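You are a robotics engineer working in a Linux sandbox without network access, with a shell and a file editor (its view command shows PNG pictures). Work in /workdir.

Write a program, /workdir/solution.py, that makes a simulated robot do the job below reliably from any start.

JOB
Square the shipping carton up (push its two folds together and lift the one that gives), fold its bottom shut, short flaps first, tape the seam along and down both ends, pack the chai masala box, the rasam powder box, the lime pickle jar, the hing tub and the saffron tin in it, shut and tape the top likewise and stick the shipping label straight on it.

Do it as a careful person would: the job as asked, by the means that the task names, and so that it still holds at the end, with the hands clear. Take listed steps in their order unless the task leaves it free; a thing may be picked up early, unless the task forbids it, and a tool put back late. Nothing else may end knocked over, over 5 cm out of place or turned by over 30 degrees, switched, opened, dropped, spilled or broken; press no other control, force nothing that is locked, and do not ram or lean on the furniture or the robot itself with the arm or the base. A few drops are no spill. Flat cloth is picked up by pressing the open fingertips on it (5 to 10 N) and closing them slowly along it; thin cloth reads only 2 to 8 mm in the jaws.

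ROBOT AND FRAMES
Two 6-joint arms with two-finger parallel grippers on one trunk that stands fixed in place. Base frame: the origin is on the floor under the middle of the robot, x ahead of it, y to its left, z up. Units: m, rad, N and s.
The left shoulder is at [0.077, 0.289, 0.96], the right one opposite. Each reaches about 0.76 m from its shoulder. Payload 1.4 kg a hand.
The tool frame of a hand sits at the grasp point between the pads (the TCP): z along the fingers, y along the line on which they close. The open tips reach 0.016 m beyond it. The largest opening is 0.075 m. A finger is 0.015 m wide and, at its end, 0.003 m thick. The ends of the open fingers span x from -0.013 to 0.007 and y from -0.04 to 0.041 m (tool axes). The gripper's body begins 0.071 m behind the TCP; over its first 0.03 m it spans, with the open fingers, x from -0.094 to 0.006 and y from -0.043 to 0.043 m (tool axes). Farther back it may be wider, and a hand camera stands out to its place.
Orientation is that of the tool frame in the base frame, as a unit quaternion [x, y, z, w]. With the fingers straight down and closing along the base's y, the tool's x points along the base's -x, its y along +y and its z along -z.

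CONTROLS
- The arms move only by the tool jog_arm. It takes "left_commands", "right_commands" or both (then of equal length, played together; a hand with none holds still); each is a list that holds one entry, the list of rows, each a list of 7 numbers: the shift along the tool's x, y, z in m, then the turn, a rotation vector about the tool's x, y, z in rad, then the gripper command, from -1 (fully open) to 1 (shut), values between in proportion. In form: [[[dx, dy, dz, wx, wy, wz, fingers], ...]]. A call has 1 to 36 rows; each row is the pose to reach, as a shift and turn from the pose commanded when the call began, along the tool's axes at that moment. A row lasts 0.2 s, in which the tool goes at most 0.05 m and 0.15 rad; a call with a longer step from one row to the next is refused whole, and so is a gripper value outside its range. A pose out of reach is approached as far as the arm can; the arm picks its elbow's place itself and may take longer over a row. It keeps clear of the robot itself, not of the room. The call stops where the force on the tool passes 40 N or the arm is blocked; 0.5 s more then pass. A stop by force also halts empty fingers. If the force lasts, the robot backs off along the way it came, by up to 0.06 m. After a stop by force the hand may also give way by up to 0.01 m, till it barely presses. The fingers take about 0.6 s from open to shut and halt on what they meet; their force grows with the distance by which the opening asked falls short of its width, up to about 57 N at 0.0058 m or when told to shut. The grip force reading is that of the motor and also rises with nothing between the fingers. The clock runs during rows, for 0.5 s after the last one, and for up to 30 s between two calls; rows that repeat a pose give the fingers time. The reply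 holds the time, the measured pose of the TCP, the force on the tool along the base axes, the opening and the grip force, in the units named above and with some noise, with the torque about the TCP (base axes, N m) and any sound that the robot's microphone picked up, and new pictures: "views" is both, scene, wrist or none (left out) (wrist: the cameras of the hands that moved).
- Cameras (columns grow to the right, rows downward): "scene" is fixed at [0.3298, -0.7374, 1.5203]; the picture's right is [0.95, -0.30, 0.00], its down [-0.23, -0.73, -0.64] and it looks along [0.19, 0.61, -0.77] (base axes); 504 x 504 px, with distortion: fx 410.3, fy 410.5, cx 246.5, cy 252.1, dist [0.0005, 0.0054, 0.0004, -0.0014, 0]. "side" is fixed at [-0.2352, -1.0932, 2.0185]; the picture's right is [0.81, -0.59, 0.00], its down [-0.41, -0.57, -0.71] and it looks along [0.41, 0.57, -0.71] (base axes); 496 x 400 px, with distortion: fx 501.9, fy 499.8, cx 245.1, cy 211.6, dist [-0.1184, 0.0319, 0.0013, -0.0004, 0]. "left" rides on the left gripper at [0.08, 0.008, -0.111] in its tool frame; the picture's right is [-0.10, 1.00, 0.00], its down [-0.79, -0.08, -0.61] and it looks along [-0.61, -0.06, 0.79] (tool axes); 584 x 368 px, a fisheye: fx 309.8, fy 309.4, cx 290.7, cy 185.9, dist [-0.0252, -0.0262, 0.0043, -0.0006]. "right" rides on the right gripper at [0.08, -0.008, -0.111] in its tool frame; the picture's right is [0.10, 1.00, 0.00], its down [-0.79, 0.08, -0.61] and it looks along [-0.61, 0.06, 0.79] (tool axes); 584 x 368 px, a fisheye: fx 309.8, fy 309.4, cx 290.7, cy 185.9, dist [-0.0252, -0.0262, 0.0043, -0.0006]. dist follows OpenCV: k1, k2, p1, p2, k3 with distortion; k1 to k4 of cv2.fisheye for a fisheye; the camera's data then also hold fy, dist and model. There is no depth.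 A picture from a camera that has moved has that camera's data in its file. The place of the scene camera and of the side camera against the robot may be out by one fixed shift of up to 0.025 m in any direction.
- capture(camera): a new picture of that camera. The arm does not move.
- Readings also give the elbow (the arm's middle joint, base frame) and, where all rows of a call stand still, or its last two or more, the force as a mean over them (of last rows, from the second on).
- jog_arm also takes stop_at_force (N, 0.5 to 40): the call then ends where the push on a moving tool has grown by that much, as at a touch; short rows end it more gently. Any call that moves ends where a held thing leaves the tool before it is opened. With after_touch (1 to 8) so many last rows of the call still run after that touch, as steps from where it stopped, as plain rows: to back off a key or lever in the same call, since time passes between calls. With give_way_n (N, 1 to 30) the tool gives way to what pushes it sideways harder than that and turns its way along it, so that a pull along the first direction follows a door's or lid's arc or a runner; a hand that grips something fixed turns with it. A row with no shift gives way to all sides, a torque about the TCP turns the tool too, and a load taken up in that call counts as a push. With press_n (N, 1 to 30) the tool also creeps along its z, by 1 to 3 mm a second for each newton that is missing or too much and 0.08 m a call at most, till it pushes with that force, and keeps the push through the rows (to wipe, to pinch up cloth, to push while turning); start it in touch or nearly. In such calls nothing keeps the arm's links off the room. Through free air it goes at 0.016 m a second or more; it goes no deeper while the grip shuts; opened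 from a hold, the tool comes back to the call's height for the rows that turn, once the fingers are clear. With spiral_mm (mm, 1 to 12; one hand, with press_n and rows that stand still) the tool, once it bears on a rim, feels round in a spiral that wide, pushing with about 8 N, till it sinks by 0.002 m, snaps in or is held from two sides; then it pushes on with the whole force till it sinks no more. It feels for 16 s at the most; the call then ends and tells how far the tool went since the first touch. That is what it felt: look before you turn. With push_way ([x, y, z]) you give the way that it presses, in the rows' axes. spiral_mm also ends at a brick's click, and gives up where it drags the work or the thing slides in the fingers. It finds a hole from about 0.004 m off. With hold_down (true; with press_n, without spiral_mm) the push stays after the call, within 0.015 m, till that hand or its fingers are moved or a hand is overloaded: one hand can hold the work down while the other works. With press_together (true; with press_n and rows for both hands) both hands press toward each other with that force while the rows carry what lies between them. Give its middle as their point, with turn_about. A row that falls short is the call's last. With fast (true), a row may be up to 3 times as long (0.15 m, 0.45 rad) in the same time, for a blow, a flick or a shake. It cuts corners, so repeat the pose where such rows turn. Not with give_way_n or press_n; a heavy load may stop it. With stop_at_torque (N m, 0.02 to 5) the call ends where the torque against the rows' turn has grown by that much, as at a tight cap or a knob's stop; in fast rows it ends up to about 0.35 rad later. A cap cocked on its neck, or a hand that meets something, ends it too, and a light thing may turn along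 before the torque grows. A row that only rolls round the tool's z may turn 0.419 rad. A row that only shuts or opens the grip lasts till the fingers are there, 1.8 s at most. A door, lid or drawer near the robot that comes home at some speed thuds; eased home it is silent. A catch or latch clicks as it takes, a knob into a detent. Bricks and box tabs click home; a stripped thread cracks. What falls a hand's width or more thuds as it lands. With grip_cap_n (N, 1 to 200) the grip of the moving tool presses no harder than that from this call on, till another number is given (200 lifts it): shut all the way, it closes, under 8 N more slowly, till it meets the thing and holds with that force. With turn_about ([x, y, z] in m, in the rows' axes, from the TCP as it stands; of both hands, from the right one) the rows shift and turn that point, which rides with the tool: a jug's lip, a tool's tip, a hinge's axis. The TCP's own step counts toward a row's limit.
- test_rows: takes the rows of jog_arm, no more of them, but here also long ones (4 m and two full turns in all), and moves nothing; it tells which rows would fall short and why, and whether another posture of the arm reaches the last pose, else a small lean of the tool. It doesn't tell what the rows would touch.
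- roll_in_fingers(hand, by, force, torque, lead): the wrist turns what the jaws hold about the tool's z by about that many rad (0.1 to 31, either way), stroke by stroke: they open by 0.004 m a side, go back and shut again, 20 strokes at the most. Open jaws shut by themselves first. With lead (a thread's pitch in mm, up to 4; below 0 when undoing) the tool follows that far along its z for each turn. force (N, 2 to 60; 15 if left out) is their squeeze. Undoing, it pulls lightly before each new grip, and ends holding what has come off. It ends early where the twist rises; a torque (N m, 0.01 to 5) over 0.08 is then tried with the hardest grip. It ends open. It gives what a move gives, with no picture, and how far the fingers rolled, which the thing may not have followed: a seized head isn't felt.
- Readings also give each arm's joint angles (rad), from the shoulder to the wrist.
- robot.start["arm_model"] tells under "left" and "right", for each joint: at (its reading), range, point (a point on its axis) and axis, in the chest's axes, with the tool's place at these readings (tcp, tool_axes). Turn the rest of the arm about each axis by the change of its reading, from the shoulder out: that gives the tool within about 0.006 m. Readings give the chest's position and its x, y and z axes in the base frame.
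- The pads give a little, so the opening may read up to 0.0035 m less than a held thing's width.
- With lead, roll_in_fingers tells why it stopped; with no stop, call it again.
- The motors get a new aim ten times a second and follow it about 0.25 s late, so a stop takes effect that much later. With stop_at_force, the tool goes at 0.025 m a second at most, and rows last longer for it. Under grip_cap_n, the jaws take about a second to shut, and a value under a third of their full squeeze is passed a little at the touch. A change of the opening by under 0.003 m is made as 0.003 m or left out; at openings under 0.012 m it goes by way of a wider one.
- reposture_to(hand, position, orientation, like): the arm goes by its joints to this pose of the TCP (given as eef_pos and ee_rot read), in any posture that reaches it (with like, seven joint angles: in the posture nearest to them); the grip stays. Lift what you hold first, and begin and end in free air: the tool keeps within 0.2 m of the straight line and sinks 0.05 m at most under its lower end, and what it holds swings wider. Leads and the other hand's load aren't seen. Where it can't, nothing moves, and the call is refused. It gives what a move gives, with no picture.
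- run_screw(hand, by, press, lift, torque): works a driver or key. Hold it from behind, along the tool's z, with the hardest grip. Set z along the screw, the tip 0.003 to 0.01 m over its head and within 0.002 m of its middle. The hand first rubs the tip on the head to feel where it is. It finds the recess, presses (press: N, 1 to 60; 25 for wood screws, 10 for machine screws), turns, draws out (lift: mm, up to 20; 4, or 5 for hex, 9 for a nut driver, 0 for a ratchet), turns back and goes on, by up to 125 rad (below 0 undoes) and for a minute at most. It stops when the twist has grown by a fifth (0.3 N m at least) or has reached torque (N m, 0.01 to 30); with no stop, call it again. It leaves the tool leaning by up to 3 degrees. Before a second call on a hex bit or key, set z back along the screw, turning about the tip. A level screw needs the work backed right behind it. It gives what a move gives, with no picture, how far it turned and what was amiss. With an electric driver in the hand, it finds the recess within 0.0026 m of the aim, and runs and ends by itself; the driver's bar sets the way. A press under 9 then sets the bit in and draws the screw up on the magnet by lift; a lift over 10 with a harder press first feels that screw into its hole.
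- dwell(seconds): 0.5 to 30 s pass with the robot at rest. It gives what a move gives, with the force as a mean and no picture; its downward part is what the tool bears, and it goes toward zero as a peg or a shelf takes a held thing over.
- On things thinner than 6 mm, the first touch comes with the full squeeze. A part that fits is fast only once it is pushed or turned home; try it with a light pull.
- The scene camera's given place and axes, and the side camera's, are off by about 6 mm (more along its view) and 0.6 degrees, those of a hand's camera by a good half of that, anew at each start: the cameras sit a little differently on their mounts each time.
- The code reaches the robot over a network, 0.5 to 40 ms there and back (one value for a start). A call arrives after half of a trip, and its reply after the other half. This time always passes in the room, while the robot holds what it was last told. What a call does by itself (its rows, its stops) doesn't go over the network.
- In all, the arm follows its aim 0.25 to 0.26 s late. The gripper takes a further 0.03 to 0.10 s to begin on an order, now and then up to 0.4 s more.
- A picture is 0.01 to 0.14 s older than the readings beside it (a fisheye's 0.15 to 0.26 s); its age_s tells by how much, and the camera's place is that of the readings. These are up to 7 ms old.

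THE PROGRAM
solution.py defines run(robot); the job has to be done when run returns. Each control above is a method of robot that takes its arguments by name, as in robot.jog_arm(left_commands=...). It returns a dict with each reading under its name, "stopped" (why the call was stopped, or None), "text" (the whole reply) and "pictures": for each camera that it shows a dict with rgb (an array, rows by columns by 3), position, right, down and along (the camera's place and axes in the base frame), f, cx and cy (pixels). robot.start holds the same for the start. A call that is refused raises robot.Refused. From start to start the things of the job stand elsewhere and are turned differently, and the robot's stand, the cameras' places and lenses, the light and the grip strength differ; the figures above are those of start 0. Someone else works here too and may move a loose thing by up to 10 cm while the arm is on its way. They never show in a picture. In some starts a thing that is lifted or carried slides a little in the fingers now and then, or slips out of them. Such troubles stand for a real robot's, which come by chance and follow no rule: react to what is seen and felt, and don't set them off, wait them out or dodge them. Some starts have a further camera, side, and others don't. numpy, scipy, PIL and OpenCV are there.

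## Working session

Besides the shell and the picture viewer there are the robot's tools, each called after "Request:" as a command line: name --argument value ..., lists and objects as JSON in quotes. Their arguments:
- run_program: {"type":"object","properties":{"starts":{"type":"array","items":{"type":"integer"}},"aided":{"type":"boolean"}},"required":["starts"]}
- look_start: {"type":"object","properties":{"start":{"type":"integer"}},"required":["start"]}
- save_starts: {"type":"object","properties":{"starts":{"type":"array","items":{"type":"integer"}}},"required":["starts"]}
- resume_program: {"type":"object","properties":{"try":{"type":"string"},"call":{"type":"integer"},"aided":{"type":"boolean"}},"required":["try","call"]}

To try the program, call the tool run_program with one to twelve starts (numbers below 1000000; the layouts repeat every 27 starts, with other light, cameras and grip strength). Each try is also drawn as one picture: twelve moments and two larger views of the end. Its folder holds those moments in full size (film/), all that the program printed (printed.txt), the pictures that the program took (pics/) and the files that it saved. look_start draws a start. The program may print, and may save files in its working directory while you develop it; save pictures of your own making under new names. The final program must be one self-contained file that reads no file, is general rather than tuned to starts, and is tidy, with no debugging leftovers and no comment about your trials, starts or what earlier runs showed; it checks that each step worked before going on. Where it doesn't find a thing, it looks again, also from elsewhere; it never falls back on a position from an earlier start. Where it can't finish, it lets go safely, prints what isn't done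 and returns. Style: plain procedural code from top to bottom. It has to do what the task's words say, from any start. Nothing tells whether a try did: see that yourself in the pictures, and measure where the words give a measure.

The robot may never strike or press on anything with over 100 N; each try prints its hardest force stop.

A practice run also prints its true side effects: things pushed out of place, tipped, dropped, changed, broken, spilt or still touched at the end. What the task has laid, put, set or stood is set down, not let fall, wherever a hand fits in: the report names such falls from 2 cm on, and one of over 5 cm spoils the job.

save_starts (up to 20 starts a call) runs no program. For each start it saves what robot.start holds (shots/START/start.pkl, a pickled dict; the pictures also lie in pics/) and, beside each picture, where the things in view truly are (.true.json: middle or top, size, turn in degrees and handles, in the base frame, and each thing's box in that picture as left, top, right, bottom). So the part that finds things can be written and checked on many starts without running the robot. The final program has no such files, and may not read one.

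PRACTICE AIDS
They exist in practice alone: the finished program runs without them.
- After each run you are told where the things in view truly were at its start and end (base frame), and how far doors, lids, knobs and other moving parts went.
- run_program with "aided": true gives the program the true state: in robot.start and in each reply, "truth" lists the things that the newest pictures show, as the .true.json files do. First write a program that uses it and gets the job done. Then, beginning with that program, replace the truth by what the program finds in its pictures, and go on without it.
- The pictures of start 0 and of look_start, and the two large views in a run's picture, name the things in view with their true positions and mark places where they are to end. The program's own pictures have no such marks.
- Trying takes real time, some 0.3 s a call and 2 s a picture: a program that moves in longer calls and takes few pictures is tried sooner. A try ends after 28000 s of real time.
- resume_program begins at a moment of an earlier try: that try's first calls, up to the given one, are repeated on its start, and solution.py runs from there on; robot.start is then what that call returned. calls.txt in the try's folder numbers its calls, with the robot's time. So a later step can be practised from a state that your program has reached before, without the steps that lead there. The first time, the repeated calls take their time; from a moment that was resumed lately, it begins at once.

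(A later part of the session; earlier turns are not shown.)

```bash
cd /workdir; cat src/things.py src/scene.py src/handling.py
```

```text
from calib import *
from scipy.optimize import minimize

# Least and greatest hue (degrees) and saturation of the colours that things are told by.
HUES = {'red': (-14, 9, 0.3, 1), 'orange': (10, 23, 0.55, 1), 'tape': (20, 38, 0.53, 1), 'card': (24, 41, 0.27, 0.9), 'yellow': (41, 58, 0.6, 1),
        'cream': (42, 62, 0.22, 0.55), 'lime': (75, 124, 0.25, 1), 'green': (128, 168, 0.27, 1)}
# Length, breadth, height, whether it is round, and colours.
GOODS = {'hing tub': (0.04, 0.04, 0.062, True, 'yellow red'), 'saffron tin': (0.046, 0.046, 0.036, True, 'red'),
         'lime pickle jar': (0.052, 0.052, 0.07, True, 'lime cream'), 'chai masala box': (0.056, 0.034, 0.075, False, 'green'),
         'rasam powder box': (0.056, 0.034, 0.075, False, 'orange')}


def colours(cam):
    """A picture's pixels by colour."""
    if 'colours' not in cam:
        brown(cam)
        hue, sat, val = cv2.split(cv2.cvtColor(cam['im'] / 255, cv2.COLOR_RGB2HSV))
        hue = (hue + 40) % 360 - 40
        px = project(cam, ground(0.34, 0.72, -0.7, 0.34, TABLE, 0.006))
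        px = px[in_view(cam, px, 2)].astype(int)
        s, v = sat[px[:, 1], px[:, 0]], val[px[:, 1], px[:, 0]]
        v = v[(s < 0.09) & (v > 0.33)]
        if len(v) > 600:
            G.level[cam['name']] = np.percentile(v, 60)
        level = G.level.get(cam['name'], 0.55)
        C = {name: (hue > a) & (hue < b) & (sat > c) & (sat <= d) & (val > 0.3 * level) for name, (a, b, c, d) in HUES.items()}
        C['red'] &= (val > 0.65 * level) | (sat > 0.7)
        C['white'] = (sat < 0.25) & (val > min(1.35 * level, 0.92))
        C['paper'] = C['white'] | ((sat > 0.08) & (sat < 0.27) & (hue > 20) & (hue < 65) & (val > 1.05 * level))
        C['table'] = (sat < 0.12) & (val > 0.65 * level) & ~C['paper']
        C['drab'] = C['table'] | ((sat < 0.27) & (hue > 5) & (hue < 45) & (val > 0.6 * level) & ~C['white'])
        C['dark'] = (sat < 0.35) & (val < 0.6 * level)
        cam['colours'] = C
    return cam['colours']


def votes(cam, kind):
    """Where a picture speaks for a thing (1) and against it (-1); kind is 'its colours / colours that cannot hide it'."""
    if kind not in cam:
        C = colours(cam)
        yes, no = (sum((C[name] for name in names.split()), np.zeros(cam['rgb'].shape[:2], np.float32)) > 0 for names in kind.split('/'))
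        cam[kind] = cv2.GaussianBlur((yes.astype(np.float32) - (no & ~yes)) * unhidden(cam), (0, 0), 0.8)
    return cam[kind]


def placed(x, P):
    """Points of a thing that stands on the table at x = (x, y, turn)."""
    return V(x[0], x[1], TABLE) + np.asarray(P) @ rot(Z, x[2]).T


def sweep(cams, stamp, turns, area, avoid=()):
    """The place in an area at which some points [(kind, x, y, z)] of a thing best match the pictures."""
    cell, rim = 0.005, 0.005 * math.ceil(max(math.hypot(x, y) for _, x, y, _ in stamp) / 0.005 + 1)
    maps = {}
    for kind, z in {(e[0], e[3]) for e in stamp}:
        P = ground(area[0] - rim, area[1] + rim, area[2] - rim, area[3] + rim, TABLE + z, cell)
        maps[kind, z] = 0
        for cam in cams:
            px = project(cam, P)
            maps[kind, z] += sample(votes(cam, kind), px) * (in_view(cam, px, 2) & ((P - cam['p']) @ cam['R'][:, 2] > 0))
    k = round(rim / cell)
    P = P[k:-k, k:-k]
    free = np.ones(P.shape[:2])
    for x, y, r in avoid:
        free *= np.hypot(P[..., 0] - x, P[..., 1] - y) > r
    best = (-np.inf, None)
    for t in np.radians(turns):
        total = 0
        for kind, x, y, z in stamp:
            i, j = k + np.round(rot(Z, t)[:2, :2] @ V(x, y) / cell).astype(int)
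            total = total + maps[kind, z][i:i + P.shape[0], j:j + P.shape[1]]
        total = cv2.GaussianBlur(total * free / len(stamp), (0, 0), 1.0) - 100 * (1 - free)
        i = np.unravel_index(total.argmax(), total.shape)
        if total[i] > best[0]:
            best = (total[i], V(*P[i][:2], t))
    return best[1]


def windows(cams, parts, margin):
    """For each picture that shows the parts, the votes round them at a scale that suits their size."""
    out = []
    for cam in cams:
        P = np.vstack([np.vstack(lumps) for lumps in parts.values()])
        if ((P - cam['p']) @ cam['R'][:, 2]).max() < 0.03:
            continue
        px, H, W = project(cam, P), *cam['rgb'].shape[:2]
        pad = margin * cam['f'][0] / np.linalg.norm(P.mean(0) - cam['p']) + 2
        lo, hi = np.maximum(px.min(0) - pad, 0).astype(int), np.minimum(px.max(0) + pad, (W, H)).astype(int)
        if (hi - lo).min() > 4:
            k = int(np.clip(400 / (hi - lo).max(), 1, 4))
            out.append((cam, lo, k, {kind: cv2.resize(votes(cam, kind)[lo[1]:hi[1], lo[0]:hi[0]], None, fx=k, fy=k) for kind in parts}))
    return out


def outlines(window, parts):
    """For each kind, a window's votes and the mask of the convex lumps of that kind."""
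    cam, lo, k, crops = window
    for kind, lumps in parts.items():
        px = np.clip(((project(cam, np.vstack(lumps)) - lo + 0.5) * k - 0.5) * 16, -3e5, 3e5).astype(np.int32)
        mask, i = np.zeros(crops[kind].shape, np.uint8), 0
        for lump in lumps:
            cv2.fillConvexPoly(mask, cv2.convexHull(px[i:i + len(lump)]), 1, cv2.LINE_8, 4)
            i += len(lump)
        yield crops[kind], mask


def match(cams, shape, x, steps, margin=0.04):
    """Moves a shape's unknowns x till its outline best matches the pictures.

    shape(x) gives {kind: [points of a convex lump]}. Returns x, the share of the votes inside the outline that
    speak for it, and the share of the outline that they fill in the best picture."""
    x, steps = np.array(x, float), np.array(steps, float)
    for scale in (1.0, 0.3):
        wins = windows(cams, shape(x), margin)
        if not wins:
            return x, 0.0, 0.0

        def lack(d):
            parts = shape(x + d * steps)
            return 2.0 * d @ d - sum(cv2.mean(crop, mask)[0] * cv2.countNonZero(mask) / w[2] ** 2 for w in wins for crop, mask in outlines(w, parts))
        simplex = np.vstack([np.zeros(len(x)), np.eye(len(x)) * scale]) - scale / (len(x) + 1)
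        x = x + steps * minimize(lack, simplex[0], method='Nelder-Mead', options=dict(initial_simplex=simplex, xatol=0.03, fatol=1e9, maxfev=70 * len(x))).x
    tally = np.array([sum(V(np.maximum(crop[mask > 0], 0).sum(), np.abs(crop[mask > 0]).sum(), mask.sum()) for crop, mask in outlines(w, shape(x))) / w[2] ** 2 for w in wins])
    return x, tally[:, 0].sum() / (tally[:, 1].sum() + 1), (tally[:, 0] / (tally[:, 2] + 30)).max()


def good_shape(name):
    a, b, high, is_round, hues = GOODS[name]
    body = drum(0, 0, a / 2, 0, high) if is_round else cuboid(-a / 2, a / 2, -b / 2, b / 2, 0, high)
    return lambda x: {hues + ' / drab': [placed(x, body)]}


def fit_good(cams, name, x, turns):
    """Place (x, y, turn) of one of the goods near x, starting from each of some turns; None if it is not there."""
    fits = [match(cams, good_shape(name), (*x[:2], t), (0.008, 0.008, 0.0 if GOODS[name][3] else 0.16 * len(turns)), 0.02) for t in turns]
    x, pure, full = max(fits, key=lambda e: e[1] + e[2])
    log('   found', name, x.round(4), round(pure, 2), round(full, 2))  # dev
    return x if pure > 0.65 and full > 0.4 else None


def find_good(cams, name):
    """Place (x, y, turn) of one of the goods, or None."""
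    _, _, high, is_round, hues = GOODS[name]
    kind = hues + ' / drab'
    own = hues.split()[0] + ' / drab red yellow'
    stamp = [(kind, x, y, high * 0.5) for x, y in ((0.012, 0), (-0.012, 0), (0, 0.012), (0, -0.012))] + [(kind, 0, 0, high * 0.9), (kind, 0, 0, high * 0.1)]
    stamp += [(own, 0, 0, high * (0.95 if 'lime' in own else 0.2))] * 4
    avoid = [(*G.at[n][:2], 0.03) for n in GOODS if n != name and n in G.at]
    avoid += [(*placed(G.at['gun'], V(x, -0.01, 0))[:2], 0.06) for x in (-0.12, -0.05, 0.04) if 'gun' in G.at]
    return fit_good(cams, name, sweep(cams, stamp, [0], (0.2, 0.85, -0.35, 0.46), avoid), [0] if is_round else [0, 1.05, 2.1])


def gun_shape(x):
    return {'tape red / table': [placed(x, drum(0.039, 0.008, 0.054, 0.005, 0.053))],
            'red / table card': [placed(x, cuboid(-0.1535, -0.025, -0.029, -0.009, 0.013, 0.045)), placed(x, drum(0.039, 0.008, 0.038, 0.053, 0.055))]}


def find_gun(cams, area=(0.3, 0.8, -0.8, -0.3)):
    """Place (x, y, turn) of the tape gun as it lies on its side, or None."""
    stamp = [('red / table card', x, -0.019, 0.04) for x in (-0.14, -0.11, -0.08, -0.05)] + [('red / table card', 0.039, 0.008, 0.055)] * 2
    stamp += [('tape / table', 0.039 + 0.046 * math.cos(a), 0.008 + 0.046 * math.sin(a), 0.052) for a in (0, 1.6, 3.1, 4.7)]
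    x, pure, full = match(cams, gun_shape, sweep(cams, stamp, range(-180, 180, 6), area), (0.006, 0.006, 0.06), 0.02)
    log('   found gun', x.round(4), round(pure, 2), round(full, 2))  # dev
    return x if pure > 0.8 and full > 0.4 else None


def find_label(cams, area=(0.35, 0.85, -0.15, 0.4)):
    """Middle and heading (from its free end into the feeder) of the label, or None."""
    stamp = [('white /', x, y, 0.075) for x in (-0.048, -0.024, 0, 0.024, 0.048) for y in (-0.03, 0.03)]
    stamp += [('/ white', x, y, 0.075) for x in (-0.048, -0.024, 0, 0.024, 0.048) for y in (-0.05, 0.05)]
    stamp += [('dark / white', 0.072, y, 0.075) for y in (-0.03, 0, 0.03)] + [('/ white', -0.07, y, 0.075) for y in (-0.03, 0, 0.03)]

    def shape(x):
        return {'white / table': [placed(x, cuboid(-0.057, 0.057, -0.038, 0.038, 0.075, 0.075))]}
    avoid = [(*placed(G.at['leaflet'], V(x, y, 0))[:2], 0.09) for x in (0.05, 0.15) for y in np.linspace(-0.18, 0.18, 7)]
    x, pure, full = match(cams, shape, sweep(cams, stamp, range(-90, 90, 6), area, avoid), (0.005, 0.005, 0.08), 0.02)
    log('   found label', x.round(4), round(pure, 2), round(full, 2))  # dev
    return x if pure > 0.55 and full > 0.4 else None


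def find_leaflet(cams):
    """Middle of the leaflet's front edge on the table, and the way it leans back."""
    stamp = [('paper / table', 0.02, y, 0.027) for y in np.linspace(-0.19, 0.19, 7)] + [('table / paper', -0.015, y, 0) for y in np.linspace(-0.19, 0.19, 7)]
    stamp += [('table / paper', 0.02, y, 0.027) for y in (-0.23, 0.23)]
    return sweep(cams, stamp, range(-24, 25, 2), (0.6, 0.95, -0.5, 0.1))


def find_edge(cams, axis, lo, hi, along):
    """Where along an axis (0 or 1), between lo and hi, the table top ends."""
    u, v = np.meshgrid(np.arange(min(lo, hi) - 0.016, max(lo, hi) + 0.016, 0.002), np.arange(*along, 0.01), indexing='ij')
    P = np.stack([*((u, v), (v, u))[axis], np.full(u.shape, TABLE)], -1)
    step = 0
    for cam in cams:
        px = project(cam, P)
        top = sample(votes(cam, 'table /'), px)[::int(np.sign(hi - lo))]
        seen = (in_view(cam, px, 2) & ((P - cam['p']) @ cam['R'][:, 2] > 0))[::int(np.sign(hi - lo))]
        step = step + sum(((top[8 + k:len(top) - 8 + k] - top[8 - k:len(top) - 8 - k]) * (seen[16:] & seen[:-16])).sum(1) for k in (2, 4, 8))
    return u[::int(np.sign(hi - lo)), 0][8 + step.argmax()]
from carton import *

# Poses (place, heading, tilt, roll) from which the hands look over the table, and shifts of them for a second and third look.
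OVERVIEW = {'left': [(0.43, 0.1, 0.97, -60, 10, -100), (0.27, 0.11, 0.97, -50, 20, -50), (0.48, 0.25, 0.95, -50, 10, 10)],
            'right': [(0.48, -0.53, 1.0, -50, 40, -100), (0.22, -0.64, 0.97, -20, 20, -10), (0.46, -0.27, 1.04, -40, 30, 10)]}
ELSEWHERE = (V(0, 0, 0), V(0.04, -0.03, 0.01), V(0.02, 0.04, -0.02))


def note(name, x):
    """Records where a thing stands on the table, also as an obstacle."""
    G.at[name] = x
    if name in GOODS:
        a, b, high, is_round, _ = GOODS[name]
        G.blocks[name] = block(placed(x, Z * high / 2), x[2], (a - 0.004 * is_round, b - 0.004 * is_round, high))
    elif name == 'gun':
        G.blocks['gun'] = block(placed(x, V(0.07, 0, 0.029)), x[2], (0.17, 0.125, 0.058))
        G.blocks['handle'] = block(placed(x, V(-0.085, -0.019, 0.023)), x[2], (0.14, 0.022, 0.046))
    elif name == 'label':
        G.blocks['feeder'] = block(placed(x, V(0.026, 0, 0.0375)), x[2], (0.12, 0.118, 0.075))
        G.blocks['label'] = block(placed(x, Z * 0.073), x[2], (0.114, 0.076, 0.004))
    elif name == 'leaflet':
        A = rot(Z, x[2]) @ rot(Y, -math.atan2(0.265, 0.193))
        G.blocks['leaflet'] = (placed(x, V(0, 0, 0)) + A @ V(0.164, 0, -0.03), A, V(0.164, 0.22, 0.035))


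def overview(hands, attempt):
    cams = []
    for i in range(3):
        travel({h: (V(*OVERVIEW[h][i][:3]) + ELSEWHERE[attempt], lean(*OVERVIEW[h][i][3:])) for h in hands}, grip=-1.0, hold=2)
        cams += [snap(h) for h in hands]
    return cams + [snap(name) for name in G.watchers]


def spot_thing(cams, name):
    return find_gun(cams) if name == 'gun' else find_label(cams) if name == 'label' else find_good(cams, name)


def find(name, first=0):
    """Looks the table over for a thing, and again from elsewhere."""
    for attempt in range(first, len(ELSEWHERE)):
        x = spot_thing(overview(['right' if name == 'gun' else 'left'], attempt), name)
        if x is not None:
            note(name, x)
            return x
    raise Trouble(f'the {name} is not to be seen')


def recheck(names):
    """Looks anew for those of some goods that the last look showed to be gone from their places."""
    for name in names:
        parts = good_shape(name)(G.at[name])
        said = np.concatenate([[0]] + [crop[mask > 0] / w[2] ** 2 for w in windows(G.cams, parts, 0.0) for crop, mask in outlines(w, parts)])
        if said.sum() < -20:
            log('   gone', name, said.sum(), np.abs(said).sum())  # dev
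            find(name)


def furnish(front, left, right):
    G.table = (front, left, right)
    G.blocks['wall'] = block((0.5, left + 0.11, 1), 0, (2, 0.1, 2))
    G.blocks['table'] = block(((front + 1) / 2, (left + right) / 2, TABLE - 0.04), 0, (1 - front, left - right, 0.08))


def survey():
    """Finds the table's edges and everything on it."""
    G.blocks.update(wall=block((0.5, 0.46, 1), 0, (2, 0.1, 2)), stand=block((0, 0, 0.68), 0, (0.32, 0.9, 0.41)), mast=block((-0.02, 0, 1.2), 0, (0.1, 0.1, 0.7)))
    cams = overview(HANDS, 0)
    furnish(find_edge(cams, 0, 0.22, 0.40, (-0.72, 0.32)), find_edge(cams, 1, 0.52, 0.3, (0.36, 0.8)), find_edge(cams, 1, -0.95, -0.65, (0.36, 0.8)))
    note('leaflet', find_leaflet(cams))
    for name in ('gun', *GOODS, 'label'):
        x = spot_thing(cams, name)
        note(name, find(name, 1) if x is None else x)
        G.spy.thing(name)  # dev
from scene import *

# The tape gun's frame: x to its nose, y to the top of its roll, z up as it lies.
ROLLER = V(0.1415, -0.0505, 0)
GUN_BALLS = np.array([(x, -0.019, 0, 0.017) for x in (-0.14, -0.11, -0.08, -0.05, -0.02)] +
                     [(0.039 + 0.028 * math.cos(a), 0.008 + 0.028 * math.sin(a), z, 0.026) for a in np.arange(6) * math.pi / 3 for z in (-0.006, 0.006)] +
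                     [(0.1415, -0.0505, z, 0.012) for z in (-0.018, 0, 0.018)] + [(0.105, -0.03, z, 0.018) for z in (-0.012, 0.012)])


def grip_for(width):
    return max(-1.0, 1 - width / 0.0375)


def good_pose(name, x, turn, tilt, back=0.0):
    """The left hand's pose for holding one of the goods near its top, or backed off from there."""
    R = lean(turn, tilt)
    return placed(x, Z * (GOODS[name][2] - 0.012)) + unit(Z - R[:, 2] / 2) * back, R


def grasps(name, x, tilts, narrow=False):
    """Ways to take one of the goods at x, the easiest first: (merit, heading, tilt, width)."""
    a, b, _, is_round, _ = GOODS[name]
    ways = [(t, a) for t in range(-150, 91, 15)] if is_round else [(math.degrees(x[2]) + 90 * k, (b, a)[k % 2]) for k in range(0, 4, 2 if narrow else 1)]
    rated = [(merit('left', [good_pose(name, x, turn, tilt, back) for back in (0, 0.055)], ('table',), (name,), min(0.075, width + 0.022))
              - 0.008 * (width > b) - 1e-4 * i - 2e-5 * abs((turn - heading('left', x) + 180) % 360 - 180), turn, tilt, width) for turn, width in ways for i, tilt in enumerate(tilts)]
    return sorted((e for e in rated if e[0] > 0), reverse=True)


def good_balls(name, R, turn):
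    a, b, high, _, _ = GOODS[name]
    r = min(b, high) / 2
    return np.array([(*(V(x * math.cos(turn), x * math.sin(turn), z - high + 0.012) @ R), b / 2) for x in ((b - a) / 2, (a - b) / 2) for z in (r, high - r)])


def pick(name, choose):
    """Takes one of the goods by the grasp that choose(place) gives; returns that grasp, or None where it gives none."""
    confirmed = False
    for _ in range(6):
        x = G.at[name]
        grasp = choose(x)
        if grasp is None:
            return None
        _, turn, tilt, width = grasp
        travel({'left': good_pose(name, x, turn, tilt, 0.055)}, grip=grip_for(width + 0.024))
        settle('left')
        seen = fit_good([snap(n) for n in ('left', *G.watchers)], name, x, [x[2]])
        if seen is not None and np.linalg.norm((seen - x) * (1, 1, 0.05)) < 0.018:
            twist = 0.0 if GOODS[name][3] else (seen[2] - x[2]) * 0.6
            x, turn = V(*seen[:2], x[2] + twist), turn + math.degrees(twist)
            note(name, x)
            G.spy.thing(name)  # dev
        elif not confirmed:
            confirmed = np.linalg.norm((find(name) - x)[:2]) < 0.008
            continue
        confirmed = False
        go({'left': [good_pose(name, x, turn, tilt, back) for back in (0.045, 0)]}, step=0.012)
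        settle('left')
        if lag('left')[2] < 0.008:
            fingers('left', 1.0, grip_cap_n=25)
            go({'left': [(aim('left')[0] + Z * 0.02, aim('left')[1])]}, step=0.012)
            log('   gripped', name, G.r['left_width'], width)  # dev
            if abs(G.r['left_width'] - width + 0.001) < 0.005:
                del G.blocks[name]
                G.held['left'], G.load['left'] = good_balls(name, lean(turn, tilt), x[2]), (0.1, np.zeros(3))
                G.carried = (name, x[2] - deg(turn), tilt, width)
                return G.carried
            go({'left': [good_pose(name, x, turn, tilt)]}, step=0.012)
        fingers('left', grip_for(width + 0.024), grip_cap_n=200)
        go({'left': [good_pose(name, x, turn, tilt, 0.06)]}, step=0.02)
        find(name)
    raise Trouble(f'the {name} could not be picked up')


def put(way, out):
    """Carries what the left hand holds along a way that ends where it is to stand, lets go and leaves by another."""
    name, twist, _, width = G.carried
    travel({'left': way[0]})
    settle('left')
    go({'left': way[1:-1] + [(way[-1][0] + Z * 0.012, way[-1][1])]}, step=0.015)
    settle('left')
    go({'left': [(way[-1][0] - Z * 0.003, way[-1][1])] * 2}, step=0.006)
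    kept = G.r['left_width'] > width - 0.008
    log('   put', name, G.r['left_width'], (lag('left') * 1000).round())  # dev
    unload('left')
    G.carried = None
    fingers('left', grip_for(width + 0.012), grip_cap_n=200)
    go({'left': [(way[-1][0] + Z * 0.025, way[-1][1])] + out}, step=0.02)
    y = way[-1][1][:, 1]
    note(name, V(*way[-1][0][:2], math.atan2(-y[0], y[1]) + twist))
    return kept


def bring(name, choose, ways):
    """Takes one of the goods and puts it down by ways(), anew if it slips; returns whether there was a grasp for that."""
    for _ in range(4):
        if not pick(name, choose):
            return False
        try:
            if put(*ways()):
                return True
        except Slipped:
            G.carried = None
            p, R = aim('left')
            go({'left': [(p + Z * 0.03, R, 0.0)]}, grip_cap_n=200)
        find(name)
    raise Trouble(f'the {name} keeps slipping')


def in_the_way(place, high, margin):
    """Whether a thing at some place would be near the room that the work on the carton needs."""
    return gaps(G.needed[:, :3], G.needed[:, 3], [block((*place[:2], TABLE + high / 2), 0, (0.05, 0.05, high))]).min(initial=1) < margin


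def free_places(name):
    """Places on the left of the table, clear of the work, where one of the goods could stand; the roomiest first."""
    P = ground(G.table[0] + 0.045, 0.64, 0.1, min(G.table[1] - 0.045, 0.36), TABLE + 0.03, 0.02).reshape(-1, 3)
    gap = gaps(P, 0.03, [b for n, b in G.blocks.items() if n not in ('table', name)])
    order = np.argsort(0.05 * np.linalg.norm(P[:, :2] - (0.45, 0.26), axis=1) - np.minimum(gap, 0.06))
    return [P[i, :2] for i in order if gap[i] > 0.015 and not in_the_way(P[i], GOODS[name][2], 0.016)]


def park(name, tilts=()):
    """Sets one of the goods aside, where it can later be taken with one of some tilts. Returns whether there was a way."""
    def choose(x):
        for grasp in grasps(name, x, (20, 10, 30, 0, 40, 50, 56, 61, 66))[:6]:
            for place in free_places(name)[:25]:
                for turn in heading('left', place) + V(0, -30, 30, -60, 60, -90, 90):
                    G.aside = (V(*place, x[2] + deg(turn - grasp[1])), turn)
                    poses = [good_pose(name, G.aside[0], turn, grasp[2], back) for back in (0, 0.055)]
                    if merit('left', poses, ('table',), (name,), grasp[3] + 0.02) > 0.01 and (not tilts or grasps(name, G.aside[0], tilts, True)):
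                        return grasp
        return None
    return bring(name, choose, lambda: way_down(*G.aside))


def way_down(x, turn):
    """The left hand's ways for standing what it holds on the table, and for leaving it."""
    name, _, tilt, _ = G.carried
    p, R = good_pose(name, x, turn, tilt)
    return [(p + Z * 0.04, R), (p, R)], [good_pose(name, x, turn, tilt, 0.06)]


def set_aside():
    if G.carried:
        place = free_places(G.carried[0])[0]
        put(*way_down(V(*place, 0), heading('left', place)))


def gun_grasp(tilt, flipped):
    """The right hand's pose on the handle in the gun's frame; flipped, its camera is toward the nose."""
    return V(-0.052, -0.019, -0.003), rot(Y, -deg(tilt)) @ DOWN @ rot(Z, math.pi * flipped)


WORK_GRASP = gun_grasp(30, True)


def on_gun(x, grasp, up=0.0):
    return placed(x, grasp[0] + Z * (0.029 + up)), rot(Z, x[2]) @ grasp[1]


def gun_ease(x, grasp):
    return merit('right', [on_gun(x, grasp, up) for up in (0, 0.07)], ('table',), ('gun', 'handle', 'carton'), 0.05)


def carry_gun(grasp):
    p, R = G.grasp = grasp
    G.load['right'], G.point['right'] = (0.36, R.T @ (V(0.02, -0.005, 0) - p)), R.T @ (ROLLER - p)
    G.held['right'] = np.column_stack([(GUN_BALLS[:, :3] - p) @ R, GUN_BALLS[:, 3]])


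def take_gun(choose):
    """Takes the gun by the grasp that choose(place) gives; returns whether it gave one."""
    for _ in range(6):
        x = G.at['gun']
        grasp = choose(x)
        if grasp is None:
            return False
        travel({'right': on_gun(x, grasp, 0.07)}, grip=-0.4)
        settle('right')
        seen, pure, full = match([snap(n) for n in ('right', *G.watchers)], gun_shape, x, (0.006, 0.006, 0.06), 0.03)
        log('   gun at hover', (seen - x).round(3), pure, full)  # dev
        if pure < 0.8 or full < 0.4 or np.linalg.norm((seen - x) * (1, 1, 0.1)) > 0.025:
            find('gun')
            continue
        note('gun', seen)
        G.spy.thing('gun')  # dev
        go({'right': [on_gun(seen, grasp, up) for up in (0.05, 0)]}, step=0.015)
        settle('right')
        if lag('right')[2] < 0.008:
            fingers('right', 1.0)
            log('   gripped gun', G.r['right_width'], G.r['right_grasp_force'])  # dev
            if abs(G.r['right_width'] - 0.0215) < 0.004:
                del G.blocks['gun'], G.blocks['handle']
                carry_gun(grasp)
                go({'right': [on_gun(seen, grasp, 0.03)] * 2}, step=0.01)
                return True
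            fingers('right', -0.4)
        go({'right': [on_gun(seen, grasp, 0.07)]})
        find('gun')
    raise Trouble('the tape gun could not be picked up')


def lay_gun(x):
    travel({'right': on_gun(x, G.grasp, 0.03)}, pace=0.08)
    settle('right')
    go({'right': [on_gun(x, G.grasp, 0.004)]}, step=0.01)
    unload('right')
    go({'right': [on_gun(x, G.grasp)] * 2})
    fingers('right', -0.4)
    go({'right': [on_gun(x, G.grasp, 0.07)]})
    note('gun', x)
    G.spy.thing('gun')  # dev


def with_gun(work):
    """Does some work with the gun, and anew when the gun slips out of the hand."""
    for _ in range(4):
        try:
            return work()
        except Slipped:
            p, R = aim('right')
            go({'right': [(p, R, -0.4, 0 * Z), (p + Z * 0.05, R)]})
            find('gun')
    raise Trouble('the tape gun keeps slipping')


def move_gun(goal):
    """Lays the gun elsewhere; returns where it was."""
    def choose(x):
        places.append(x)
        ways = [gun_grasp(tilt, flipped) for flipped in (False, True) for tilt in (15, 25, 5, 35, 45)]
        return max(ways, key=lambda g: min(gun_ease(x, g), gun_ease(goal, g)))
    places = []
    with_gun(lambda: take_gun(choose) and lay_gun(goal))
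    return places[0]


def fetch_gun():
    """Takes the gun as it is held for taping."""
    for _ in range(3):
        if take_gun(lambda x: WORK_GRASP if gun_ease(x, WORK_GRASP) > 0 else None):
            return
        move_gun(G.rack)
    raise Trouble('the tape gun lies out of reach')
```

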